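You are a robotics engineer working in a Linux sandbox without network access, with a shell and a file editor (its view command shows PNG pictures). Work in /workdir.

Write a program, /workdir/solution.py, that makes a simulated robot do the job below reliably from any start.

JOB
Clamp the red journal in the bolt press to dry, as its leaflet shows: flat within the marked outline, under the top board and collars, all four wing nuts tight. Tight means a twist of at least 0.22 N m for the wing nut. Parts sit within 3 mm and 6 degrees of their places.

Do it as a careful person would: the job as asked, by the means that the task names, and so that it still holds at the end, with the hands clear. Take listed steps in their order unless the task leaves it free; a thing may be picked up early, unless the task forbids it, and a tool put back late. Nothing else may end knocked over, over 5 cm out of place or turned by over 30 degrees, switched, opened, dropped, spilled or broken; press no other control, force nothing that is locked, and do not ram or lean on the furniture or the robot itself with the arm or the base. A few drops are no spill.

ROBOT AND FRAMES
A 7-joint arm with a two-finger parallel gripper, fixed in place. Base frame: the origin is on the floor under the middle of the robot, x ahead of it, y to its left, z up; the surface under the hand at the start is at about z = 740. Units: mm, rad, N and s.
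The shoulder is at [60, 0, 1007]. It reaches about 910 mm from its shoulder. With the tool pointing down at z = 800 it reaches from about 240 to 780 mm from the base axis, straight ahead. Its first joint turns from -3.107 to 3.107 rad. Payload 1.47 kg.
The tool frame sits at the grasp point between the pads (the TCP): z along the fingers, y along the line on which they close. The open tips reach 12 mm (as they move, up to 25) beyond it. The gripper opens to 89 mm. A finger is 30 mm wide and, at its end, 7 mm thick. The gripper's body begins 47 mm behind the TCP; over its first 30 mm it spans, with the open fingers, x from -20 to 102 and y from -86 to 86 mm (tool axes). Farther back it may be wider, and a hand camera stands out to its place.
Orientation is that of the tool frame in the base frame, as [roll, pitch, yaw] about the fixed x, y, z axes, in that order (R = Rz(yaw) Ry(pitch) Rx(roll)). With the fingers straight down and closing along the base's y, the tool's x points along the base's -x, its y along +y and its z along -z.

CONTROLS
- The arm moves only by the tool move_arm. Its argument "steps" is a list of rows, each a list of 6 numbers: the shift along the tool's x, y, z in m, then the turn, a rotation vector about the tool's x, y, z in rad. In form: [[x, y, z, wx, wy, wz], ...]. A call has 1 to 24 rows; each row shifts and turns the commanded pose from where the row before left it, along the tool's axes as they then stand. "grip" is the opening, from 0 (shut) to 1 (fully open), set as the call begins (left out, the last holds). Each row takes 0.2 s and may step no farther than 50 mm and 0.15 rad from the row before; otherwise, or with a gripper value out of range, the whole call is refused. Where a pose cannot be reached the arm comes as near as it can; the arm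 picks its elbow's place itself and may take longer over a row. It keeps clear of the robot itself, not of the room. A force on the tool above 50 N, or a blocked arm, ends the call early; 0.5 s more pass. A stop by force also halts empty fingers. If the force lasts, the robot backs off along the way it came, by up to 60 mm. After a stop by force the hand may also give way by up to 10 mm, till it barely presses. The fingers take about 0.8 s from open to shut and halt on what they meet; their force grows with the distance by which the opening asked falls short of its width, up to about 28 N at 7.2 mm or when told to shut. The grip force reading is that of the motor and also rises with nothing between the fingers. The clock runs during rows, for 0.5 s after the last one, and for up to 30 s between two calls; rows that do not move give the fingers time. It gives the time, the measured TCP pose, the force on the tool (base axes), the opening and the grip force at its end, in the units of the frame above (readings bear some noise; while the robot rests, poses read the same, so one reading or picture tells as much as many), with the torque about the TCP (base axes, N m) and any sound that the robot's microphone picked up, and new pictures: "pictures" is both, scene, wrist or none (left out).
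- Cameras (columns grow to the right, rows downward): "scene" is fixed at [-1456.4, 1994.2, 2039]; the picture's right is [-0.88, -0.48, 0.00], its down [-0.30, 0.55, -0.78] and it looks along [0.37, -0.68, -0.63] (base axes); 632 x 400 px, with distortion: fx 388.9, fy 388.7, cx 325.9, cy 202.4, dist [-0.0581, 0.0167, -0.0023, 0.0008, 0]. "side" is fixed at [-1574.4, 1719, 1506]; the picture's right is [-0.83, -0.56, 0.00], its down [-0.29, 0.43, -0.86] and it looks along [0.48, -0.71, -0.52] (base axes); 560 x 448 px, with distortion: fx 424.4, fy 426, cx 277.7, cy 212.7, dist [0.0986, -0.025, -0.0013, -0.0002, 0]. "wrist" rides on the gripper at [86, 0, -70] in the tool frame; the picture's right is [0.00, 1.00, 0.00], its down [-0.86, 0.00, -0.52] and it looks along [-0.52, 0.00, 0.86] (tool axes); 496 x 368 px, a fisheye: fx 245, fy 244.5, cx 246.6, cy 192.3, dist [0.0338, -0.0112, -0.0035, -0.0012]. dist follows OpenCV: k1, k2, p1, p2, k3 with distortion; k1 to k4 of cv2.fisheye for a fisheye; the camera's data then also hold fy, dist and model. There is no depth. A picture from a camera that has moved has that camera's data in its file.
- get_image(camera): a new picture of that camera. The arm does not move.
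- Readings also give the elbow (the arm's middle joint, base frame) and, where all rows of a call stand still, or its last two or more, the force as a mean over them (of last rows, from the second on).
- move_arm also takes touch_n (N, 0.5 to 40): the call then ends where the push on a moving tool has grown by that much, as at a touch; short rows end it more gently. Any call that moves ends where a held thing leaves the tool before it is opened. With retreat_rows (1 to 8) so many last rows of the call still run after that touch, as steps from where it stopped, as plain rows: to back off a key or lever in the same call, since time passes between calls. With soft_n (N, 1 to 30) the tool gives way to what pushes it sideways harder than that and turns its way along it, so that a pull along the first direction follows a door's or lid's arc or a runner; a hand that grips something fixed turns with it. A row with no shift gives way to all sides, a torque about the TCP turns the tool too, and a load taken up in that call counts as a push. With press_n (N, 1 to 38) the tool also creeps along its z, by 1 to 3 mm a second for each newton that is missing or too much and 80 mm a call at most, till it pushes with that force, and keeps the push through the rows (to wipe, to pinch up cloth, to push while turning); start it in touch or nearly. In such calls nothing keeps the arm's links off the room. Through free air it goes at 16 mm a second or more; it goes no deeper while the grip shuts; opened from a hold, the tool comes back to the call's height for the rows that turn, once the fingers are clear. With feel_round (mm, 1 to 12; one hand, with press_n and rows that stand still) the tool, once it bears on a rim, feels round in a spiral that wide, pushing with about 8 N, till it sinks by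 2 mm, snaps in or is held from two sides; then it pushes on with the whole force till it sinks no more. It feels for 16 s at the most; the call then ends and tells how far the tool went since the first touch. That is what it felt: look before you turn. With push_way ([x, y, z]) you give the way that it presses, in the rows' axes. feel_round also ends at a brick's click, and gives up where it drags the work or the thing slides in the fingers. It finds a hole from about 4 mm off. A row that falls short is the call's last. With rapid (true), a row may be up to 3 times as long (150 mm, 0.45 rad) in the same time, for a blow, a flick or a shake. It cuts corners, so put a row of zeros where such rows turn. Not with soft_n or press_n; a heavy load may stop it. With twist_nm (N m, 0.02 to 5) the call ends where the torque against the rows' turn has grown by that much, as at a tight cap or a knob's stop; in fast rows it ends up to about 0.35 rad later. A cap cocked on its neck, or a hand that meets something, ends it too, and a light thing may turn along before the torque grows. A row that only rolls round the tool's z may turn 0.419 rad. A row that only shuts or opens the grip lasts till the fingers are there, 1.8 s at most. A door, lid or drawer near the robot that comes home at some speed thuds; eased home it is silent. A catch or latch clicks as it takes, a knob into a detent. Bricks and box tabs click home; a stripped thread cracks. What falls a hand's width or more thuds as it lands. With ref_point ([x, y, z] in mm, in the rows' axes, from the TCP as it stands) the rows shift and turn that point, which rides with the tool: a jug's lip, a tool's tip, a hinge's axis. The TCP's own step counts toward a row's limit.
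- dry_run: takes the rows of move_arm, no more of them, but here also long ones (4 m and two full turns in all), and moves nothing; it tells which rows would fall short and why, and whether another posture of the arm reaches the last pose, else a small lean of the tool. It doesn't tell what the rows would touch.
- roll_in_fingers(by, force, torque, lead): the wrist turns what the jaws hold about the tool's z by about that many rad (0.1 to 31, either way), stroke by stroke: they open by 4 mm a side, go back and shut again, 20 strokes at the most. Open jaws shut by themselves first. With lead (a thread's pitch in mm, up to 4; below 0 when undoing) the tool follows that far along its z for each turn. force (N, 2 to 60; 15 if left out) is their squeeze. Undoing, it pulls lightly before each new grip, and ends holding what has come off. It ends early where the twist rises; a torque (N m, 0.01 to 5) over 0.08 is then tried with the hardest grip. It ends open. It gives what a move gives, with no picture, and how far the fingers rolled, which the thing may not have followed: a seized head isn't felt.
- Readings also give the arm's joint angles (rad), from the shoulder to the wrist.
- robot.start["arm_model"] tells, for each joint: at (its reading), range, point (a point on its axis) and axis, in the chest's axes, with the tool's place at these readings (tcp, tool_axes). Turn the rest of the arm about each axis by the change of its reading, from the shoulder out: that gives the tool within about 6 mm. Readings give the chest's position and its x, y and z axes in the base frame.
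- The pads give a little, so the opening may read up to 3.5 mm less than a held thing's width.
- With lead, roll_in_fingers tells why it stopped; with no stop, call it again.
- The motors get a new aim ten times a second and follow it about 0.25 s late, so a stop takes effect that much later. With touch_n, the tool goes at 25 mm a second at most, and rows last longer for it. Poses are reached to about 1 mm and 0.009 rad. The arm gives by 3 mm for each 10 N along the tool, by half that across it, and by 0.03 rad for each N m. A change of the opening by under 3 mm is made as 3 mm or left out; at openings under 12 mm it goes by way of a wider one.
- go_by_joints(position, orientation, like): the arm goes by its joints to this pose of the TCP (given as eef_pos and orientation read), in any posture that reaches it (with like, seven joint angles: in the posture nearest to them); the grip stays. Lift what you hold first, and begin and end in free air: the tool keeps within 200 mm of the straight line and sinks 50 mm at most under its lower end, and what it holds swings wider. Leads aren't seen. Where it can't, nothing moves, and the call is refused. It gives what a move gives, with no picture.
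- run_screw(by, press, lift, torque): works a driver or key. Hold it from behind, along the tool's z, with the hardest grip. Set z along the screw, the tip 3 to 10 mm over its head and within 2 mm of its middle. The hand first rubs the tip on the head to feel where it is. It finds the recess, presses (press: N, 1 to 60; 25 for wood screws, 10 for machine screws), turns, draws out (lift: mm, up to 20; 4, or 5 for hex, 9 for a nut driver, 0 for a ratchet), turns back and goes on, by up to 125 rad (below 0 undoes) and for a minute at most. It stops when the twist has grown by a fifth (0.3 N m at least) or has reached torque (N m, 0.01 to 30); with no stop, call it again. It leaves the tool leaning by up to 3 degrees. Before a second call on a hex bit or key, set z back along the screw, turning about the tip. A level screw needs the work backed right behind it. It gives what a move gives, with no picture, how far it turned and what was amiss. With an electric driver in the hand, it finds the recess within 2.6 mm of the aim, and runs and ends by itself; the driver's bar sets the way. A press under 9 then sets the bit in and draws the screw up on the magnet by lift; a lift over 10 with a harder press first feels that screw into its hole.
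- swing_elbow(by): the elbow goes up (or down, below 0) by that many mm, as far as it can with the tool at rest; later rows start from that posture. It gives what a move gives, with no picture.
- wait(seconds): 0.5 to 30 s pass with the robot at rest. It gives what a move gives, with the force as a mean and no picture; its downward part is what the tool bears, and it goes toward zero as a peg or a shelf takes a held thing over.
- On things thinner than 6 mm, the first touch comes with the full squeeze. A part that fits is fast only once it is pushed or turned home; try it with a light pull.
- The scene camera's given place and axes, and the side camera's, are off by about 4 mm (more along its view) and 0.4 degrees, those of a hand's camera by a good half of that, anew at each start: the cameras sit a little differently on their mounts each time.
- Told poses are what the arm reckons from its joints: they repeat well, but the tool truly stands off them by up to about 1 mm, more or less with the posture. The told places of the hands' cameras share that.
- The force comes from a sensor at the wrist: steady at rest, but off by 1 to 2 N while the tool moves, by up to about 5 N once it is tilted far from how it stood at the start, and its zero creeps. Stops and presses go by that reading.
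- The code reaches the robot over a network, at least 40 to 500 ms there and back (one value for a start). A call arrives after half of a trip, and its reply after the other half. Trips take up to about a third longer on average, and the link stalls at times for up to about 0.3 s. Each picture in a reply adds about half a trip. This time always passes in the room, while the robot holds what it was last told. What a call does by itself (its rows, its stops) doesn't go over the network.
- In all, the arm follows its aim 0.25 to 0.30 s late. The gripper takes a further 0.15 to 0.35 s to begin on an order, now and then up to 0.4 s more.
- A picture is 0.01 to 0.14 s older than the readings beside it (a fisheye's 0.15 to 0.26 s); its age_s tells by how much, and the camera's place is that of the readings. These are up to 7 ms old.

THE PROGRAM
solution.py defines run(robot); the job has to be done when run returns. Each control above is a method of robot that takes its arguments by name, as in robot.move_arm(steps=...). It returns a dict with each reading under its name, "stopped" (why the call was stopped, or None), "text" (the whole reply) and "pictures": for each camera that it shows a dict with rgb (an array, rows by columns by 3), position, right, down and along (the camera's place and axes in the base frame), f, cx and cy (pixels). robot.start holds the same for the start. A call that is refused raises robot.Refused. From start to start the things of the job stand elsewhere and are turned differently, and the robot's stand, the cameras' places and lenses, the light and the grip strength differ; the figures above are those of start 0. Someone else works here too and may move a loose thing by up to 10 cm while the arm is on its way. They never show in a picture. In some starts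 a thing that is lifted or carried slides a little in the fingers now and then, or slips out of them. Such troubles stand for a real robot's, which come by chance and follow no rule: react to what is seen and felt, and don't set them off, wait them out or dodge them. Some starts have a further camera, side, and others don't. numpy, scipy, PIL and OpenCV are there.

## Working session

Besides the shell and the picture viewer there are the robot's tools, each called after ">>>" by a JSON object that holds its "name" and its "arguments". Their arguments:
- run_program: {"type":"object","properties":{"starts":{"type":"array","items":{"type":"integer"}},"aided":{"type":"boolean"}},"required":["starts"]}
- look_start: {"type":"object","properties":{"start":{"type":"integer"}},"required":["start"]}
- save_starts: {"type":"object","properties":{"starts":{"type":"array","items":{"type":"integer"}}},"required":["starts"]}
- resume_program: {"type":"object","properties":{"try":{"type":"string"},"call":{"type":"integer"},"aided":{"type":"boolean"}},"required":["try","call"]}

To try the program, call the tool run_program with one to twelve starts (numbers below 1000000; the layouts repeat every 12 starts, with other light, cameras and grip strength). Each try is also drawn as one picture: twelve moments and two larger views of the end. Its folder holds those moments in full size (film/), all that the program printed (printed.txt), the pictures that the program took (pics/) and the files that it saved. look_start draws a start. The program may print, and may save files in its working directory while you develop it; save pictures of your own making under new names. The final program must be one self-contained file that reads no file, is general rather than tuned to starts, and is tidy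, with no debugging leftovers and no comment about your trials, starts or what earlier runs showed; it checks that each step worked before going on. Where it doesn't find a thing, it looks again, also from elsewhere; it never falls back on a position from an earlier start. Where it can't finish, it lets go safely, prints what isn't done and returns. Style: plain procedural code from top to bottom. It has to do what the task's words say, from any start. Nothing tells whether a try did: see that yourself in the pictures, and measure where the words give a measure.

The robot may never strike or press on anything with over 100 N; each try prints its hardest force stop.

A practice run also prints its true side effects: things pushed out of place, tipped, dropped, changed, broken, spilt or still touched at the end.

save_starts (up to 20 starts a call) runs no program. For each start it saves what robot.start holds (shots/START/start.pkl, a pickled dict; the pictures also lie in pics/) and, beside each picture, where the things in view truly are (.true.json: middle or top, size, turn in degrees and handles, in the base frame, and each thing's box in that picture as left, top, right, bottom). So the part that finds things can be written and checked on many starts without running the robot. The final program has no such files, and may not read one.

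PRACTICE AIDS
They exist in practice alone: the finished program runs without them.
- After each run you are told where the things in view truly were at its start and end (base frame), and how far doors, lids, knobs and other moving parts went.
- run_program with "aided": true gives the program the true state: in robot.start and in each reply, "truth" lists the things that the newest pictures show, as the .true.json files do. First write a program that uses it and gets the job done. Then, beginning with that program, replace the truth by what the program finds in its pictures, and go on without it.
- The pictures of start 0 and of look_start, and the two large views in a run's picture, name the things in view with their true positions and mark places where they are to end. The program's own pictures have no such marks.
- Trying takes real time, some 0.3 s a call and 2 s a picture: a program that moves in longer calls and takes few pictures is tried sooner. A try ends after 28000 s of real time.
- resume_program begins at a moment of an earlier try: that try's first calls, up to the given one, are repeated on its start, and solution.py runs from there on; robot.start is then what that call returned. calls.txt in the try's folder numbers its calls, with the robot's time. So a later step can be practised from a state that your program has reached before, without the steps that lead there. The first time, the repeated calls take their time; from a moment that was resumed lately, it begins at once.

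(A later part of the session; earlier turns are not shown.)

```bash
cd /workdir && wc src/*.py && cat src/a_head.py src/b_arm.py src/c_see.py src/d_map.py
```

```text
  165   740  4997 src/a_head.py
   74   459  3624 src/b_arm.py
  233  1468 11509 src/c_see.py
   90   666  5214 src/d_map.py
  243  1095  9339 src/e_move.py
  175   913  7384 src/f_find.py
  258  1660 12496 src/g_hand.py
  290  1598 12110 src/h_job.py
   84   315  2956 src/x_run.py
 1612  8914 69629 total
"""Clamp the red journal in the bolt press: journal, top board, four collars, four wing nuts.

All lengths are in mm. A pose is a 4 x 4 matrix in the base frame. The origin of a thing lies in
the middle of its underside, that of the press on top of its base.
"""
from functools import lru_cache
from itertools import product
from types import SimpleNamespace

import cv2
import numpy as np
from scipy.optimize import least_squares, minimize
from scipy.spatial.transform import Rotation

TABLE = 740
BASE_HEIGHT = 34
BOLTS = np.array([[94, 48, 0], [-94, -48, 0], [94, -48, 0], [-94, 48, 0]], float)
BOLT_LENGTH = 65
PITCH = 1.25
JOURNAL = (148, 106, 24)
REST, REST_WALLS = (120, 70, 8), (120, 50, 32)
BOARD = (224, 136, 16)
HANDLE = (90, 20, 28)
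BOARD_TOP = JOURNAL[2] + BOARD[2]
COLLAR_RADIUS, COLLAR_HEIGHT = 12, 12
COLLAR_TOP = BOARD_TOP + COLLAR_HEIGHT
HUB_RADIUS, HUB_HEIGHT = 8.4, 12.5
WING = [(8, 3), (13, 4.5), (20.5, 16.5), (19, 21), (15.5, 22.3), (11, 20), (7.5, 12.5)]
WING_THICKNESS = 5
NUT_SINKS = 6
PINCH_HEIGHT = 15
TWIST = 0.3
HOVER = 55
# A finger from its tip back, in blocks: half width, thickness, and where the block begins and ends.
FINGER = [(15, 8, 0, 4), (15, 11, 4, 11), (15, 15, 11, 42), (17, 28, 42, 53), (20, 41, 53, 100)]

CELL = 2
MAP_X, MAP_Y = np.arange(160, 1060, CELL), np.arange(-700, 700, CELL)
CLUTTER_HEIGHT, SWING_HEIGHT = 75, 170
LEAFLET_HEIGHT, LEAFLET_SLOPE = 270, 1.5
UP = np.array([0, 0, 1.0])
STILL = [0.0] * 6

S = SimpleNamespace()


class Setback(Exception):
    """Something didn't go as planned; the step is begun again after a fresh look round."""


# ---------------------------------------------------------------- geometry

def pose(place=(0, 0, 0), turn=(0, 0, 0)):
    T = np.eye(4)
    T[:3, :3] = cv2.Rodrigues(np.array(turn, float))[0]
    T[:3, 3] = place
    return T


def level(x, y, z, yaw=0.0):
    return pose((x, y, z), (0, 0, yaw))


def tool_pose(place, yaw, tilt=0.0):
    """Fingers down, the camera's side toward yaw; a tilt swings the fingers toward that side."""
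    return level(*place, yaw) @ pose(turn=(np.pi, 0, 0)) @ pose(turn=(0, tilt, 0))


def shifted(T, by):
    return pose(by) @ T


def raised(T, by):
    return shifted(T, by * UP)


def apply(T, points):
    return np.asarray(points, float) @ T[:3, :3].T + T[:3, 3]


def inverse(T):
    return np.linalg.inv(T)


def heading(T, axis=0):
    return np.arctan2(T[1, axis], T[0, axis])


def wrap(angle, period=2 * np.pi):
    return (angle + period / 2) % period - period / 2


def apart(A, B):
    return np.linalg.norm(A[:2, 3] - B[:2, 3])


def azimuth(place):
    return np.arctan2(place[1], place[0] - S.arm.points[0, 0])


def toward(yaw):
    return np.array([np.cos(yaw), np.sin(yaw), 0])


def turn_between(A, B):
    return cv2.Rodrigues(A[:3, :3].T @ B[:3, :3])[0].ravel()


def blend(A, B, share):
    return shifted(A @ pose(turn=share * turn_between(A, B)), share * (B - A)[:3, 3])


def lattice(xs, ys, zs):
    return np.array(list(product(xs, ys, zs)), float)


def circle(radius, z, count=12, x=0.0, y=0.0):
    a = np.arange(count) * 2 * np.pi / count
    return np.c_[x + radius * np.cos(a), y + radius * np.sin(a), np.full(count, z)]


def cylinder(radius, low, high, x=0.0, y=0.0):
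    return np.r_[circle(radius, low, 24, x, y), circle(radius, high, 24, x, y)]


def box(size, low=0.0):
    return lattice((-size[0] / 2, size[0] / 2), (-size[1] / 2, size[1] / 2), (low, low + size[2]))


def skin(*spans):
    """Points all over the faces of a box, 7 mm apart at most."""
    points = lattice(*[np.linspace(a, b, int(abs(b - a) // 7) + 2) for a, b in spans])
    return points[((points == points.min(0)) | (points == points.max(0))).any(1)]


# ---------------------------------------------------------------- shapes

COLLAR = [cylinder(COLLAR_RADIUS, 0, COLLAR_HEIGHT)]
NUT = [cylinder(HUB_RADIUS, 0, HUB_HEIGHT)] + [
    np.array([(side * x, y * WING_THICKNESS / 2, z) for x, z in WING for y in (1, -1)]) for side in (1, -1)]
SHAPES = dict(collar=COLLAR, nut=NUT, board=[box(BOARD), box(HANDLE, BOARD[2])],
              journal=[box((JOURNAL[0], JOURNAL[2], JOURNAL[1]))])
MIDDLES = dict(collar=6, nut=10)
# How a part can rest: the tip of its axis from upright, and its roll about that axis.
RESTING = dict(collar=[(1.57, 0)], nut=[(0, 0), (1.57, 0), (1.57, 0.3), (1.57, -0.3), (2.12, 0), (3.14, 0)])


def tip_length(opening):
    """How far the fingertips reach beyond the TCP; they swing on 55 mm links."""
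    return np.sqrt(55 ** 2 - (opening / 2 - 9) ** 2) - 29.3


def finger_blocks(opening):
    tip, half = tip_length(opening), opening / 2
    return [skin((-wide, wide), (side * half, side * (half + thick)), (tip - back, tip - front))
            for side in (1, -1)
            for wide, thick, front, back in FINGER]


@lru_cache
def hand_points(opening):
    body, camera = skin((-38, 38), (-54, 54), (-150, -74)), skin((38, 102), (-30, 30), (-115, -58))
    return np.vstack(finger_blocks(opening) + [body, camera])


# ---------------------------------------------------------------- the arm's joints

def learn_arm(start):
    model = start['arm_model']
    chest, tool = pose(start['chest position']), pose(model['tcp'])
    chest[:3, :3], tool[:3, :3] = np.transpose(start['chest axes']), np.transpose(model['tool_axes'])
    axes = np.array(model['axis']) @ chest[:3, :3].T
    axes /= np.linalg.norm(axes, axis=1)[:, None]
    low, high = np.transpose(model['range'])
    S.arm = SimpleNamespace(at=np.array(model['at']), low=low + 0.12, high=high - 0.12, axes=axes,
                            points=apply(chest, model['point']), tool=chest @ tool)
    S.arm.home = solve(tool_pose((450, 0, TABLE + 330), 0), [0, -0.3, 0, 2.1, 0, 1.3, 0])


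def forward(joints):
    """The tool's pose, and a point on each joint's axis and that axis."""
    T, points, axes = np.eye(4), np.empty((7, 3)), np.empty((7, 3))
    for i, turn in enumerate(joints - S.arm.at):
        points[i], axes[i] = apply(T, S.arm.points[i]), T[:3, :3] @ S.arm.axes[i]
        T[:3, :3] = T[:3, :3] @ cv2.Rodrigues(S.arm.axes[i] * turn)[0]
        T[:3, 3] = points[i] - T[:3, :3] @ S.arm.points[i]
    return T @ S.arm.tool, points, axes


def solve(target, joints):
    """Joint angles for a pose, found from the given ones, with the elbow kept up; or None."""
    joints = np.array(joints, float)
    for step in range(50):
        T, points, axes = forward(joints)
        miss = np.r_[(target - T)[:3, 3] / 300, T[:3, :3] @ turn_between(T, target)]
        J = np.vstack([np.cross(axes, T[:3, 3] - points).T / 300, axes.T])
        back = J.T @ np.linalg.inv(J @ J.T + 1e-3 * np.eye(6))
        elbow_up = -0.3 * joints * np.eye(7)[2] * (step < 30)
        change = back @ (miss - J @ elbow_up) + elbow_up
        joints += change / max(1, np.abs(change).max() / 0.4)
        joints[:6] = np.clip(joints, S.arm.low, S.arm.high)[:6]
        if np.abs(np.r_[miss, change]).max() < 2e-3:
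            break
    return joints if np.abs(miss).max() < 3e-3 else None


def follow(target, joints):
    """Joint angles for a pose near by in the same posture; or None."""
    found = solve(target, joints)
    return found if found is not None and np.abs(found - joints).max() < 1.1 else None


def postures(target):
    """The ways of reaching a pose, as (awkwardness, joint angles), the easiest first."""
    shoulder, elbow, wrist = S.arm.points[1::2]
    near, far = apply(inverse(S.arm.tool), wrist), apply(inverse(target), shoulder)
    stretch = np.hypot(far[2] - near[2], np.hypot(*far[:2]) - np.hypot(*near[:2]))
    if stretch > np.linalg.norm(elbow - shoulder) + np.linalg.norm(wrist - elbow):
        return []
    found = []
    for forearm, bend in ((0, 1.1), (1.5, 1.1), (-1.5, 1.1), (0, -0.6)):
        q = solve(target, [azimuth(target[:3, 3]), 0.2, 0, 1.9, forearm, bend, 0])
        if q is None:
            continue
        q[6] = wrap(q[6])
        if S.arm.low[6] < q[6] < S.arm.high[6] and abs(q[2]) < 0.6 and abs(q[4]) < 2.2:
            strain = (2 * abs(q[2]) + 3 * max(0, q[3] - 2.7, 1.0 - q[3]) + 0.3 * abs(q[4]) + 0.5 * (q[5] < 0.2)
                      + max(0, abs(q[6]) - 2.2))
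            found.append((strain + 0.12 * np.abs(q - S.joints).sum(), q))
    return sorted(found, key=lambda posture: posture[0])


def link_points(joints):
    """Points round the underside of the forearm and the wrist."""
    points = forward(joints)[1]
    spine = np.r_[np.linspace(points[3], points[5], 7), np.linspace(points[5], points[6], 4)]
    return (spine[:, None] + np.r_[circle(56, -10, 12), circle(36, -44, 8), [[0, 0, -56]]]).reshape(-1, 3)


# ---------------------------------------------------------------- pictures

def blur(image, sigma):
    return cv2.GaussianBlur(image, (0, 0), sigma)


def ramp(image, zero, one):
    return np.clip((image - zero) / (one - zero), 0, 1)


def disc(radius):
    return cv2.getStructuringElement(cv2.MORPH_ELLIPSE, (2 * radius + 1, 2 * radius + 1))


def tones(smooth):
    """Each pixel's shade, warmth and yellowness against those of the wood."""
    r, g, b = cv2.split(np.log(smooth + 8))
    tone, glare = np.dstack([(r + g) / 2, r - g, g - b]), smooth[..., 0] > 250
    wood = ((tone > (4, 0, 0.2)) & (tone < (6, 0.6, 0.8))).all(2) & ((r - g > 0.12) | glare)
    usual = np.median(tone[wood], 0) if wood.any() else np.array([5.2, 0.22, 0.36])
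    sound = wood & ~glare & (tone[..., 0] > usual[0] - 0.3)
    if sound.any():
        usual[1:] = np.median(tone[sound], 0)[1:]
    return cv2.split(np.float32(tone - usual))


def colour_maps(rgb):
    """How much each pixel looks like each material, judged against the wood around it."""
    smooth = blur(rgb.astype(np.float32), 0.6)
    shade, warm, yellow = tones(smooth)
    pale = np.maximum(-warm, 0)
    # Glare cuts off the red of bright wood, and then its green; what is missing is put back.
    red_cut, green_cut, _ = cv2.split(ramp(smooth, 244, 252))
    yellow += green_cut * ramp(yellow, -0.22, -0.15) * np.maximum(-yellow, 0)
    warm += red_cut * np.maximum(np.minimum(yellow, 0) / 2 - warm, 0)
    timber = ramp(np.abs(warm + yellow), 0.3, 0.2) * ramp(np.abs(warm - yellow), 0.16, 0.1) * ramp(shade, -0.9, -0.6)
    light = shade - blur(shade * timber, 18) / (blur(timber, 18) + 0.02)
    mat = ramp(warm, -0.27, -0.35) * ramp(light, 0.2, 0.1)
    grey = ramp(warm + yellow, -0.1, -0.34) * ramp(warm, 0.0, -0.06) * (1 - mat)
    gold = ramp(yellow, 0.08, 0.5)
    brass = cv2.morphologyEx(np.maximum(gold, ramp(light + pale, 0.25, 0.6)), cv2.MORPH_CLOSE, disc(1))
    groove = cv2.morphologyEx(light, cv2.MORPH_BLACKHAT, disc(4))
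    black = grey * ramp(light, -0.2, -0.45)
    return dict(light=light, grey=grey, black=black, sooty=np.maximum(black, ramp(light, -0.6, -0.9) * (1 - gold)),
                white=grey * ramp(light, -0.35, -0.15), gold=gold, brass=brass, metal=np.maximum(grey, brass),
                bench=np.maximum(timber, mat), dark=ramp(light, -0.25, -0.9), red=ramp(warm - yellow, 0.1, 0.35),
                line=ramp(groove, 0.04, 0.4) * blur(timber, 2))


def project(view, points):
    camera = view.camera @ S.camera_fix
    c = (np.asarray(points, float) - camera[:3, 3]) @ camera[:3, :3]
    radius = np.hypot(c[..., 0], c[..., 1]) + 1e-9
    angle = np.minimum(np.arctan2(radius, c[..., 2]), 1.5)
    bent = angle * np.polyval([*view.dist[::-1], 1], angle ** 2)
    return c[..., :2] * (bent / radius)[..., None] * view.focal + view.middle


def silhouette(view, solids, corner=(0, 0), size=None, zoom=1):
    """The picture of some convex solids, each given by its corners."""
    mask = np.zeros(view.seen.shape if size is None else size[::-1] * zoom, np.uint8)
    for solid in solids:
        hull = cv2.convexHull(np.float32((project(view, solid) - corner + 0.5) * zoom - 0.5))
        cv2.fillConvexPoly(mask, np.int32(np.round(hull * 16)), 1, shift=4)
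    return mask


def make_view(picture, tool, opening):
    camera = np.eye(4)
    camera[:3] = np.transpose([picture[key] for key in ('right', 'down', 'along', 'position')])
    view = SimpleNamespace(camera=camera, dist=picture['dist'][:4], middle=np.array([picture['cx'], picture['cy']]),
                           focal=np.array([picture['f'], picture['fy']]), seen=np.ones(picture['rgb'].shape[:2]))
    rows, columns = np.indices(view.seen.shape)
    inside = np.hypot(columns - view.middle[0], rows - view.middle[1]) < 1.05 * view.focal[0]
    above_body = rows < view.middle[1] + 0.57 * view.focal[1]
    fingers = cv2.dilate(silhouette(view, [apply(tool, block) for block in finger_blocks(opening)]), disc(2))
    view.seen = np.float32(inside & above_body & (fingers == 0))
    view.maps = colour_maps(picture['rgb'])
    return view


def sample(image, pixels):
    return cv2.remap(image, np.float32(pixels), None, cv2.INTER_LINEAR)


def plan_pixels(view, xs, ys, z):
    """Where the points of a level grid lie in a picture."""
    return project(view, np.stack(np.meshgrid(xs, ys, [z], indexing='ij'), -1)[:, :, 0])


# ---------------------------------------------------------------- fitting shapes to pictures

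def climb(score, count):
    """The parameters near zero with the highest score, and that score."""
    best = np.zeros(count)
    for scale in (1, 0.4):
        simplex = best + scale * np.vstack([np.zeros(count), np.eye(count)])
        found = minimize(lambda x: -score(x), best, method='Nelder-Mead',
                         options=dict(initial_simplex=simplex, xatol=0.03, fatol=np.inf))
        best = found.x
    return best, -found.fun


def frame_points(half_x, half_y, z):
    return np.r_[lattice(np.linspace(5 - half_x, half_x - 5, 15), (-half_y, half_y), [z]),
                 lattice((-half_x, half_x), np.linspace(5 - half_y, half_y - 5, 11), [z])]


def round_bolts(radius, z, count):
    return np.vstack([circle(radius, z, count, x, y) for x, y, _ in BOLTS])


# Marks are (colour map, points at one height, weight): where a thing shows that colour and where not.
OUTLINE_MARKS = [('line', frame_points(76, 55, 0), 1),
                 ('line', np.r_[frame_points(73, 52, 0), frame_points(79, 58, 0)], -1)]
BOLT_MARKS = [('grey', round_bolts(2, z, 4), 0.5) for z in (46, 60)] + [('grey', round_bolts(11, 56, 8), -1)]
HANDLE_MARKS = [('dark', frame_points(41, 6, 40), 1), ('red', frame_points(41, 6, 40), 1),
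                ('dark', frame_points(56, 26, 30), -1), ('bench', frame_points(56, 26, 30), 1),
                ('bench', frame_points(80, 55, 16), 1)]
BOARD_MARKS = HANDLE_MARKS + [('line', round_bolts(2, 16, 4), 1), ('line', round_bolts(9, 16, 8), -1)]
CLOSED_MARKS = [(colour, points + JOURNAL[2] * UP, weight) for colour, points, weight in HANDLE_MARKS] + [
    ('metal', round_bolts(2, z, 4), 1) for z in (48, 61)]
HOLE_MARKS = [('dark', round_bolts(3.9, 16, 12), 1), ('dark', round_bolts(6.3, 16, 12), -1)]
STANDING_MARKS = [('red', lattice(np.linspace(-68, 68, 12), [0], [z]), 0.5) for z in (55, 80)] + [
    ('red', lattice(np.linspace(-68, 68, 12), (-11, 11), [104]), 1),
    ('red', lattice(np.linspace(-68, 68, 6), (-30, 30), [112]), -0.5),
    ('red', lattice((-86, 86), (-11, 0, 11), [90]), -1)]
EDGE_MARKS = [('red', lattice(np.linspace(-72.5, 72.5, 24), (-10.5, 10.5), [106]), 1),
              ('red', lattice(np.linspace(-72, 72, 24), (-14, -6.5, 6.5, 14), [106]), -1),
              ('red', lattice((-72.5, 72.5), (-10.5, 10.5), [106]), 0.3),
              ('red', lattice((-75.5, 75.5), (-10.5, 10.5), [106]), -0.3)]
COVER_MARKS = [('red', frame_points(73, 52, 24), 1), ('red', frame_points(75, 54, 24), -1),
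               ('red', frame_points(55, 35, 24), 1)]
COLLAR_MARKS = [('black', circle(8.5, COLLAR_TOP, 16), 1)]
BORE_MARKS = [('light', circle(8.5, COLLAR_HEIGHT, 16), 1), ('light', circle(2, COLLAR_HEIGHT, 8), -1)]
HUB_MARKS = [('brass', circle(6.3, HUB_HEIGHT, 16), 1)]


def marks_score(views, marks, T):
    total = 0
    for view, (colour, points, weight) in product(views, marks):
        pixels = project(view, apply(T, points))[None]
        total += weight * np.mean(sample(view.maps[colour], pixels) * sample(view.seen, pixels))
    return total / len(views)


def scan(views, marks, guess, reach, swing=np.pi / 2, taken=()):
    """Tries every level pose within reach and swing of the guess, but not near those taken; gives the best and its score."""
    cell = 2.0 if reach > 30 else 1.0
    n, rim = int(reach / cell), int(135 / cell)
    offsets = np.arange(-n - rim, n + rim + 1) * cell
    layers = []
    for colour, points, weight in marks:
        shown = cover = 0
        for view in views:
            pixels = plan_pixels(view, guess[0, 3] + offsets, guess[1, 3] + offsets, guess[2, 3] + points[0, 2])
            shown = shown + sample(view.maps[colour] * view.seen, pixels)
            cover = cover + sample(view.seen, pixels)
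        layers.append(shown / np.maximum(cover, 1) * np.float32(weight / len(points)))
    best, barred = (None, -np.inf), np.zeros((2 * n + 1, 2 * n + 1), np.float32)
    for T in taken:
        cv2.circle(barred, np.int32((T - guess)[1::-1, 3] / cell + n).tolist(), int(100 / cell), -9, -1)
    for yaw in heading(guess) + np.arange(-swing, swing + 1e-6, cell / 70):
        total = barred.copy()
        for layer, (_, points, _) in zip(layers, marks):
            for i, j, _ in np.int32(np.round(apply(level(0, 0, 0, yaw), points) / cell)) + rim:
                total += layer[i:i + 2 * n + 1, j:j + 2 * n + 1]
        i, j = np.unravel_index(total.argmax(), total.shape)
        if total[i, j] > best[1]:
            best = (level(*(guess[:3, 3] + [(i - n) * cell, (j - n) * cell, 0]), yaw), total[i, j])
    return best


def refine(views, marks, guess, steps=(1, 1, 0, 0, 0, 0.01)):
    """Fits a pose finely; steps has a size for each of its shifts and turns that is free to change."""
    free = np.diag(steps)[np.flatnonzero(steps)]

    def moved(x):
        return guess @ pose(*np.split(x @ free, 2))

    x, score = climb(lambda x: marks_score(views, marks, moved(x)), len(free))
    return moved(x), score


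def locate(view, marks, guess, reach=25, swing=0.25):
    return refine([view], marks, scan([view], marks, guess, reach, swing)[0])


def fit_solids(view, colour, solids, guess, turn_step):
    """Slides solids about until their silhouette covers the colour best; gives the pose and the overlap."""
    pixels = project(view, apply(guess, np.vstack(solids)))
    corner = np.floor(pixels.min(0)) - 14
    size = np.int32(np.ceil(pixels.max(0)) + 14 - corner)
    zoom = 3
    grid = np.float32(np.dstack(np.indices(size[::-1] * zoom)[::-1]) + 0.5) / zoom - 0.5 + corner
    seen = sample(view.seen, grid)
    shown = sample(view.maps[colour], grid) * seen
    gain = shown - seen / 2

    def moved(x):
        return level(*guess[:3, 3] + [2 * x[0], 2 * x[1], 0], turn_step * x[2:].sum()) @ shifted(guess, -guess[:3, 3])

    def drawn(x):
        return silhouette(view, [apply(moved(x), solid) for solid in solids], corner, size, zoom)

    def score(x):
        mask = drawn(x)
        return cv2.mean(gain, mask)[0] * cv2.countNonZero(mask)

    x, _ = climb(score, 3 if turn_step else 2)
    mask = drawn(x)
    around = cv2.dilate(mask, disc(3 * zoom))
    overlap = (shown * mask).sum() / max(np.maximum(shown * around, mask * seen).sum(), mask.sum() / 2, 1)
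    return moved(x), overlap


def calibrate(views, press):
    """Finds how the camera sits on its mount from views of the outline from all sides."""
    corners = box((152, 110, 0))
    pixels = []
    for view in views:
        rough, _ = scan([view], OUTLINE_MARKS, press, 14, 0.06)
        pixels.append(project(view, apply(refine([view], OUTLINE_MARKS, rough, (1, 1, 2, 0, 0, 0.01))[0], corners)))

    def misses(x):
        S.camera_fix = pose(x[:3], x[3:6] / 200)
        outline = apply(press @ level(x[6], x[7], 0, x[8] / 100), corners)
        return np.r_[np.ravel([project(view, outline) - seen for view, seen in zip(views, pixels)]), x[:6] / 10]

    x = least_squares(misses, np.zeros(9), loss='soft_l1', f_scale=0.4).x
    return press @ level(x[6], x[7], 0, x[8] / 100), np.median(np.abs(misses(x)))


# ---------------------------------------------------------------- loose parts and obstacles

def large_patches(mask, least):
    _, labels, stats, _ = cv2.connectedComponentsWithStats(np.uint8(mask), connectivity=4)
    return np.float32((stats[labels, cv2.CC_STAT_AREA] >= least) & (labels > 0))


def map_clutter(views):
    """Heights of whatever else stands on the table: all that no view shows as bare table."""
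    bare = paper = False
    for view in views:
        pixels = plan_pixels(view, MAP_X, MAP_Y, S.table)
        bench = cv2.morphologyEx(view.maps['bench'] * view.seen, cv2.MORPH_CLOSE, disc(1))
        bare = bare | (sample(large_patches(bench > 0.5, 9000), pixels) > 0.5)
        paper = paper | (sample(large_patches(view.maps['white'] * view.seen > 0.5, 1200), pixels) > 0.5)
    taken = cv2.morphologyEx(np.uint8(~bare), cv2.MORPH_OPEN, disc(9))
    # Leaflets stand at the back of the table, and lean back from their front edges.
    paper &= MAP_X[:, None] > 600
    leaflets = cv2.dilate(cv2.morphologyEx(np.uint8(paper), cv2.MORPH_CLOSE, disc(30)), disc(5)) & taken
    depth = cv2.dilate(np.float32(np.cumsum(leaflets, 0) * CELL), np.ones((1, 41)))
    slope = np.minimum(8 + LEAFLET_SLOPE * depth, LEAFLET_HEIGHT)
    return np.float32(taken * np.maximum(slope, CLUTTER_HEIGHT * (1 - leaflets)))


def past_press(view, floor):
    """The view without the pixels in which the press may hide a part that lies on a floor of that height."""
    solids = [np.maximum(solid, (floor + 10) * UP + (-1e4, -1e4, 0))
              for solid in press_solids() if solid[:, 2].max() > floor + 10]
    return SimpleNamespace(**dict(vars(view), seen=view.seen * (1 - silhouette(view, solids))))


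def spot_parts(views):
    """Patches on the table, the top board or its handle that may be parts, as (kind, place, its best views)."""
    floors = np.full((len(MAP_X), len(MAP_Y)), S.table, np.float32)
    for solid in (apply(S.press, solid + JOURNAL[2] * UP) for solid in SHAPES['board'] if S.board_on):
        paint(floors, solid, solid[:, 2].max())
    places = np.dstack([*np.meshgrid(MAP_X, MAP_Y, indexing='ij'), floors])
    pixels, weights = [np.float32(project(view, places + 8 * UP)) for view in views], []
    for view, at in zip(views, pixels):
        rays = view.camera[:3, 3] - places
        seen = sum((floors == floor) * sample(past_press(view, floor).seen, at) for floor in np.unique(floors))
        weights.append(seen * (400 * rays[..., 2] / (rays ** 2).sum(2)) ** 2)
    cover = np.maximum(sum(weights), 0.1)
    plan = {colour: sum(sample(view.maps[colour], at) * weight for view, at, weight in zip(views, pixels, weights)) / cover
            for colour in ('bench', 'black', 'brass', 'gold')}
    bench = np.float32(np.where(cover > 0.1, plan['bench'], floors > S.table))
    elsewhere = cv2.erode(S.clutter, disc(2))
    paint(elsewhere, apply(S.rest, box(REST)), 1)
    spots = []
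    for kind, colour, core, radius in (('collar', 'black', 'black', 24), ('nut', 'brass', 'gold', 33)):
        strength = blur(plan[colour], 2.5) * (blur(plan[core], 2.5) > 0.1)
        for i, j in np.argwhere((strength > 0.3) & (strength == cv2.dilate(strength, disc(7))) & (elsewhere == 0)):
            around = sample(bench, circle(radius / CELL, 0, 24, j, i)[None, :, :2]).mean()
            if around > 0.5 and np.hypot(*places[i, j, :2]) > 250:
                best = [k for k in np.argsort([-weight[i, j] for weight in weights])[:3] if weights[k][i, j] > 0]
                spots.append((strength[i, j], kind, places[i, j], [views[k] for k in best]))
    return [spot[1:] for spot in sorted(spots, key=lambda spot: -spot[0])]


def resting_poses(kind, place):
    """The ways in which a part can rest with its middle over a place, each turned all round."""
    ways = []
    for tip, roll in RESTING[kind]:
        T = pose(turn=(tip, 0, 0)) @ level(0, 0, -MIDDLES[kind], roll)
        T = raised(T, -apply(T, np.vstack(SHAPES[kind]))[:, 2].min())
        ways.append([level(*place, yaw) @ T for yaw in np.arange(0, 2 * np.pi if tip else np.pi, np.pi / 8)])
    return ways


def is_upright(T):
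    return T[2, 2] > 0.9


def fit_part(view, kind, place):
    """The pose of a part near a place, and by how much its match with the picture is better than it has to be."""
    view = past_press(view, place[2])
    colour, least, reach = ('brass', 0.5, 30) if kind == 'nut' else ('sooty', 0.68, 24)
    if kind == 'collar':
        T, overlap = fit_solids(view, 'grey', [circle(COLLAR_RADIUS, COLLAR_HEIGHT, 24)], level(*place), 0)
        if marks_score([view], BORE_MARKS, T) > 0.4:
            return T, overlap - 0.55

    def rough(T):
        mask = silhouette(view, [apply(T, solid) for solid in SHAPES[kind]]) * np.uint8(view.seen)
        return (cv2.mean(view.maps[colour], mask)[0] - 0.5) * cv2.countNonZero(mask)

    tried = [T for poses in resting_poses(kind, place) for T in sorted(poses, key=rough)[-2:]]
    T, overlap = max((fit_solids(view, colour, SHAPES[kind], T, 0.15) for T in tried), key=lambda fit: fit[1])
    beside = marks_score([view], [(colour, circle(reach, 0, 24), 1)], pose(apply(T, (0, 0, MIDDLES[kind]))))
    return T, overlap - beside / 2 - least
```

```bash
cd /workdir && cat src/e_move.py src/f_find.py
```

```text
# ---------------------------------------------------------------- keeping clear

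def press_solids():
    solids = [box((*BOARD[:2], BASE_HEIGHT), -BASE_HEIGHT)] + [cylinder(4, 0, BOLT_LENGTH, x, y) for x, y, _ in BOLTS]
    if S.journal_in:
        solids.append(box(JOURNAL))
    if S.board_on:
        solids += [box(BOARD, JOURNAL[2]), box(HANDLE, BOARD_TOP)]
    solids += [cylinder(COLLAR_RADIUS, 0, COLLAR_TOP, *BOLTS[i, :2]) for i in S.collars]
    solids += [cylinder(21, 0, BOLT_LENGTH + 16, *BOLTS[i, :2]) for i in S.nuts]
    return [apply(S.press, solid) for solid in solids]


def paint(heights, solid, value):
    cells = np.int32(np.round((solid[:, [1, 0]] - (MAP_Y[0], MAP_X[0])) / CELL))
    cv2.fillConvexPoly(heights, cv2.convexHull(cells), value)


def map_obstacles(without=None, margin=6):
    """The height of everything on the table but the thing that is being handled, with a margin round it all."""
    solids = press_solids() + [apply(S.rest, box(REST, -REST[2])), apply(S.rest, box(REST_WALLS))]
    for thing in S.loose:
        if thing is not without:
            solids += [apply(thing.pose, solid) for solid in SHAPES[thing.kind]]
    heights = np.full((len(MAP_X), len(MAP_Y)), S.table, np.float32)
    for solid in sorted(solids, key=lambda solid: solid[:, 2].max()):
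        paint(heights, solid, solid[:, 2].max())
    if margin >= 0:
        heights, clutter = cv2.dilate(heights, np.ones((3, 3))), cv2.dilate(S.clutter, disc(margin // CELL))
    else:
        clutter = cv2.erode(S.clutter, disc(-margin // CELL))
    S.heights = np.maximum(heights, S.table + clutter)


def map_at(grid, points):
    i = np.clip(np.int32((points[:, 0] - MAP_X[0]) / CELL + 0.5), 0, len(MAP_X) - 1)
    j = np.clip(np.int32((points[:, 1] - MAP_Y[0]) / CELL + 0.5), 0, len(MAP_Y) - 1)
    return grid[i, j]


def clearance(points):
    return (points[:, 2] - map_at(S.heights, points)).min()


def hand_is_clear(tool, openings):
    return all(clearance(apply(tool, hand_points(opening))) > 0.5 for opening in openings)


def room_on(floor):
    """How far each cell of a level surface lies from its edges and from what stands on it."""
    return cv2.distanceTransform(np.uint8(np.abs(S.heights - floor) < 1), cv2.DIST_L2, 3) * CELL


def choose(options, openings, rise=50):
    """The cheapest of the (cost, tool pose, ...) options that is clear and has a clear way to it from above."""
    found = []
    for cost, tool, *details in sorted(options, key=lambda option: option[0]):
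        if not hand_is_clear(tool, openings):
            continue
        for strain, joints in postures(tool):
            if found and cost + strain >= found[-1][0]:
                break
            above = follow(raised(tool, rise), joints)
            if above is not None and clearance(link_points(joints)) > 5 and plan_route(raised(tool, rise), above):
                found.append((cost + strain, (tool, above, *details)))
        if found and cost > found[-1][0] - 0.3:
            break
    if not found:
        raise Setback('no clear way to reach it')
    return found[-1][1]


# ---------------------------------------------------------------- moving

def note(reply):
    S.reply = reply
    S.tool = pose(reply['eef_pos'], Rotation.from_euler('xyz', reply['orientation']).as_rotvec())
    S.joints, S.opening = np.array(reply['joint angles']), reply['gripper_width']
    if S.held and S.opening < S.held.width - 2.5:
        raise Setback(f'the {S.held.kind} slipped in the fingers')
    return reply['stopped']


def send(rows, **options):
    """Runs the rows; tells why they were stopped, if so."""
    for first in range(0, len(rows), 24):
        stopped = note(S.robot.move_arm(steps=rows[first:first + 24], **options))
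        if stopped:
            return stopped
    return None


def rows_to(target, step):
    shift, turn = (target - S.tool)[:3, 3], turn_between(S.tool, target)
    count = int(max(np.linalg.norm(shift) / step, np.linalg.norm(turn) / 0.13)) + 1
    return [np.r_[blend(S.tool, target, i / count)[:3, :3].T @ shift / count / 1000, turn / count].tolist()
            for i in range(count)]


def move_to(target, step=35):
    if send(rows_to(target, step)):
        raise Setback('the hand met something')


def settle_at(target):
    """Moves to a pose and takes up what the arm falls short of it."""
    for _ in range(2):
        send(rows_to(target, 25) + [STILL])
        if np.abs(target - S.tool)[:3, 3].max() < 0.45 and np.linalg.norm(turn_between(S.tool, target)) < 0.008:
            break


def feel_to(target, step=4, force=4):
    """Moves gently to a pose; tells whether a touch ended the move before it."""
    for _ in range(4):
        before = S.tool
        if not send(rows_to(target, step), touch_n=force):
            return False
        if np.linalg.norm((S.tool - before)[:3, 3]) < 1.2:
            break
    return True


def open_to(opening):
    S.held = None
    send([STILL], grip=opening / 89)


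def shut(least=0):
    """Shuts the fingers, to the least opening at most; gives the width at which they come to rest."""
    send([STILL], grip=max(least, 0) / 89)
    for _ in range(3):
        if S.reply['gripper_force'] > 15:
            break
        send([STILL])
    return S.opening


def moving_points():
    points = hand_points(round(S.opening))
    return np.r_[points, S.held.points] if S.held else points


def line_clearance(A, B):
    return min(clearance(apply(blend(A, B, share), moving_points())) for share in np.linspace(0.2, 0.8, 7))


def swing_clearance(first, last):
    return min(min(clearance(apply(forward(q)[0], moving_points())) - 15, clearance(link_points(q)) + 5)
               for q in np.linspace(first, last, 16))


def rise_to_swing(tool):
    return max(0, S.table + SWING_HEIGHT - apply(tool, moving_points())[:, 2].min())


def lifts(tool, joints, last_resorts=()):
    """Clear poses over this one from which the arm may swing, the best first; as (pose, joint angles)."""
    rise = rise_to_swing(tool)
    for share, pull in ((1, 0), (1, 50), (1, 100), (1, 170), (0.6, 100), (0.6, 0), *last_resorts):
        over = shifted(tool, share * rise * UP - pull * toward(azimuth(tool[:3, 3])))
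        if pull and (np.hypot(*over[:2, 3]) < 350 or line_clearance(tool, over) < 3):
            continue
        q = follow(over, joints) if share else joints
        if q is not None:
            yield over, q


def plan_route(target, joints):
    """The pose to lift to and the postures to swing through till over a target; or None if no way is clear."""
    if np.abs(joints - S.joints).max() < 0.45 and line_clearance(S.tool, target) > 15:
        return S.tool, []
    for via in ([], [S.arm.home]):
        for (start, first), (_, last) in product(lifts(S.tool, S.joints, [(0.3, 50), (0, 0)]), lifts(target, joints)):
            stops = [first, *via, last]
            if min(map(swing_clearance, stops, stops[1:])) > 0:
                return start, stops[1:]
    return None


def go_by_joints(joints):
    """Tells whether the robot found a way to that posture."""
    target = forward(joints)[0]
    orientation = Rotation.from_matrix(target[:3, :3]).as_euler('xyz').tolist()
    try:
        reply = S.robot.go_by_joints(position=target[:3, 3].tolist(), orientation=orientation, like=joints.tolist())
    except S.robot.Refused:
        return False
    if note(reply):
        raise Setback('the arm met something')
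    return True


def swing_to(joints):
    """Goes to a posture, in stages if it is refused or so low that it mustn't sag."""
    target, gap, halfway = forward(joints)[0], np.abs(joints - S.joints).max(), (S.joints + joints) / 2
    if (gap < 0.8 or max(rise_to_swing(S.tool), rise_to_swing(target)) < 10) and go_by_joints(joints):
        return
    if gap < 0.4:
        return move_to(target)
    swing_to(halfway)
    if np.abs(S.joints - halfway).max() > min(0.5, 0.4 * gap):
        raise Setback('the arm finds no way there')
    swing_to(joints)


def travel(target, joints):
    """Goes to a pose in free air: straight if it is close by, else up, over by the joints, and down."""
    route = plan_route(target, joints)
    if not route:
        raise Setback('no clear way there')
    start, stops = route
    if np.abs(start - S.tool).max() > 3:
        move_to(start)
    for stop in stops:
        swing_to(stop)
    if np.abs(target - S.tool).max() > 1 or not stops:
        move_to(target)


# ---------------------------------------------------------------- looking

def look():
    send([STILL], pictures='wrist')
    return make_view(S.reply['pictures']['wrist'], S.tool, S.opening)


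def camera_at(place, yaw, tilt):
    return tool_pose(place, yaw, tilt) @ pose(-S.lens)


def look_from(poses):
    travel(*choose([(0.2 * rank, tool) for rank, tool in enumerate(poses)], [round(S.opening)], 0))
    return look()


def look_down_on(place, distance=220, yaws=None):
    """A picture of a place from as nearly straight above, and as nearly that far, as the arm can get."""
    yaws = azimuth(place) + np.array([0, 0.8, -0.8]) if yaws is None else yaws
    return look_from([camera_at(place + far * (np.cos(lean) * UP - np.sin(lean) * toward(yaw)), yaw, lean + 0.25)
                      for lean in (0, -0.2, 0.2, 0.45, 0.7) for far in (distance, distance + 70) for yaw in yaws])


# ---------------------------------------------------------------- finding things

def survey():
    """Pictures of the whole table; every round takes them from other places."""
    shift_x, shift_y = ((0, 0), (20, 110), (10, -110))[S.surveys % 3]
    S.surveys += 1
    open_to(0)
    stations = [(420, 0, 0.3), (420, 280, 0.3), (660, 280, 0.5), (660, 0, 0.5), (640, -300, 0.5), (420, -300, 0.3)]
    return [look_from([camera_at((x + shift_x - back, y + shift_y, S.table + 390), np.arctan2(y, 900), tilt)
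                       for back in (0, 60, 120)]) for x, y, tilt in stations]


def find(views, marks, height, least, name, taken=()):
    place, score = scan(views, marks, level(560, -40, height), 460, taken=taken)
    if score < least:
        raise Setback(f"the {name} isn't to be seen")
    return place


def find_press(views):
    height = S.table + BASE_HEIGHT
    if S.board_on:
        place = find(views, CLOSED_MARKS, height, 2.5, 'press')
    else:
        place = find(views, BOLT_MARKS + OUTLINE_MARKS, height, 0.35, 'press')
    end_for_end = abs(wrap(heading(place) - heading(S.press))) > np.pi / 2
    S.press = place @ level(0, 0, 0, np.pi * end_for_end)


def fittings(bolts):
    """What shows of some bolts and of the collars and nuts on them, in the press's frame."""
    solids = []
    for bolt in bolts:
        x, y, _ = BOLTS[bolt]
        shank = cylinder(4, BOARD_TOP + 1 if S.board_on else 21, BOLT_LENGTH - 2.5, x, y)
        solids.append(np.r_[shank, circle(3, BOLT_LENGTH, 24, x, y)])
        if bolt in S.collars:
            solids.append(circle(COLLAR_RADIUS, COLLAR_TOP, 24, x, y))
        if bolt in S.nuts:
            solids += [apply(level(x, y, S.nuts[bolt].height, S.nuts[bolt].yaw), solid) for solid in NUT]
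    return solids


def new_nut(height):
    """The record of a nut on a bolt: its height, its wings' yaw and its felt offset, in the press's frame."""
    return SimpleNamespace(height=height, yaw=0.0, offset=np.zeros(3), started=False, tight=False)


def inspect_bolt(view, bolt):
    """Notes whether a bolt bears a collar and a nut, and how that nut's wings stand."""
    foot = S.press @ pose(BOLTS[bolt])
    nut = S.nuts.pop(bolt, new_nut(BOLT_LENGTH - NUT_SINKS))

    def match(yaw, colour='brass'):
        solids = [apply(foot @ level(0, 0, nut.height, yaw), solid) for solid in NUT]
        return cv2.mean(view.maps[colour], silhouette(view, solids))[0]

    nut.yaw = max(np.arange(0, np.pi, 0.05), key=match)
    hub = marks_score([view], HUB_MARKS, raised(foot, nut.height))
    if match(nut.yaw, 'gold') > (0.08 if nut.started else 0.2) and (nut.started or hub > 0.45):
        S.nuts[bolt] = nut
    elif marks_score([view], COLLAR_MARKS, foot) > 0.35:
        S.collars.add(bolt)
    else:
        S.collars.discard(bolt)


def bolts_offset(view, bolts):
    """Makes sure that some bolts stand where they stood; gives how far off they look."""
    press, overlap = fit_solids(view, 'metal' if S.nuts.keys() & bolts else 'grey', fittings(bolts), S.press, 0)
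    if overlap < 0.42 or apart(press, S.press) > 7:
        raise Setback("the press isn't where it was")
    return (press - S.press)[:3, 3]


def fit_press(view):
    S.press, _ = scan([view], CLOSED_MARKS if S.board_on else BOLT_MARKS, S.press, 20, 0.2)
    if S.board_on:
        S.press, _ = fit_solids(view, 'metal', fittings(range(4)), S.press, 0.02)
        for bolt in range(4):
            inspect_bolt(view, bolt)
    S.press, overlap = fit_solids(view, 'metal' if S.nuts else 'grey', fittings(range(4)), S.press, 0.02)
    if overlap < 0.4:
        raise Setback("the press isn't where it was")


def measure_press():
    """Looks at the press from above, places it by its bolts and notes what they bear; gives the picture."""
    yaws = heading(S.press) + np.array([0.5, -0.5]) * np.pi + (0, 0.3, -0.3)[S.surveys % 3]
    view = look_down_on(S.press[:3, 3] + 30 * UP, 210, yaws)
    fit_press(view)
    for nut in S.nuts.values():
        nut.offset = np.zeros(3)
    map_obstacles()
    return view


def new_thing(kind, T, floor, doubt=0):
    """The record of a loose thing: its pose, the height of what bears it, and how doubtful it looks."""
    return SimpleNamespace(kind=kind, pose=T, floor=floor, doubt=doubt)


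def middle_of(part):
    return apply(part.pose, (0, 0, MIDDLES[part.kind]))


def find_parts(views):
    """All loose collars and nuts."""
    parts = []
    for kind, place, best_views in spot_parts(views):
        if all(np.linalg.norm(middle_of(other)[:2] - place[:2]) > 12 for other in parts):
            T, match = max((fit_part(view, kind, place) for view in best_views), key=lambda fit: fit[1])
            part = new_thing(kind, T, place[2], max(0, 0.12 - match))
            if match > 0 and all(np.linalg.norm(middle_of(part) - middle_of(other)) > 14 for other in parts):
                parts.append(part)
    return parts


def take_stock():
    """Finds everything anew."""
    views = survey()
    S.clutter = map_clutter(views)
    find_press(views)
    S.loose = []
    if not S.journal_in:
        S.rest = find(views, STANDING_MARKS, S.table + REST[2], 0.6, 'standing journal')
        S.loose.append(new_thing('journal', S.rest, S.table))
    if not S.board_on:
        board = find(views, BOARD_MARKS, S.table, 2.3, 'top board', (S.rest, S.press))
        S.loose.append(new_thing('board', board, S.table))
    paint(S.clutter, apply(S.rest, box((190, 110, 0))), 0)
    paint(S.clutter, apply(S.press, box((260, 170, 0))), 0)
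    map_obstacles()
    if S.calibrated:
        views.append(measure_press())
    parts = find_parts(views)
    if S.board_on and sum(not part.doubt for part in parts) + len(S.collars) + len(S.nuts) < 8:
        sides = apply(S.press, [(170, 0, 0), (0, 125, 0), (-170, 0, 0), (0, -125, 0)])
        parts = find_parts(views + [look_down_on(side) for side in sides])
    S.loose += parts
    map_obstacles()


def loose(kind):
    things = [thing for thing in S.loose if thing.kind == kind]
    if not things:
        raise Setback(f'no {kind} is to be seen')
    return things


def measure_bench():
    """Feels the height of the press's base, and calibrates the camera on the outline."""
    middle = S.press[:3, 3]
    views = [look_from([camera_at(middle + (100 - 50 * tilt) * toward(yaw) + 220 * UP, yaw, tilt)
                        for tilt in (0, 0.2, 0.4)]) for yaw in azimuth(middle) + np.array([2.35, 0.8, -0.8, -2.35])]
    press, miss = calibrate(views, S.press)
    if miss > 0.5:
        S.camera_fix = np.eye(4)
        raise Setback("the outline isn't seen clearly")
    tool, joints = choose([(abs(turn), tool_pose(middle + (tip_length(0) + 12) * UP, azimuth(middle) + turn))
                           for turn in np.arange(-2, 2.1, 0.5)], [0])
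    travel(raised(tool, 50), joints)
    move_to(tool)
    if not feel_to(raised(tool, -25), step=1.5, force=3):
        raise Setback("the press isn't under the fingers")
    press[2, 3] = S.tool[2, 3] - tip_length(0)
    move_to(raised(tool, 50))
    S.table = press[2, 3] - BASE_HEIGHT
    S.press = calibrate(views, press)[0]
    # Lit from one side, the bare bolts look shifted a little toward the light.
    bolts = [fit_solids(view, 'grey', fittings(range(4)), S.press, 0.02)[0] for view in views]
    S.glint = np.clip(np.median(bolts - S.press, 0)[:3, 3], -1, 1)
    S.calibrated = True
```

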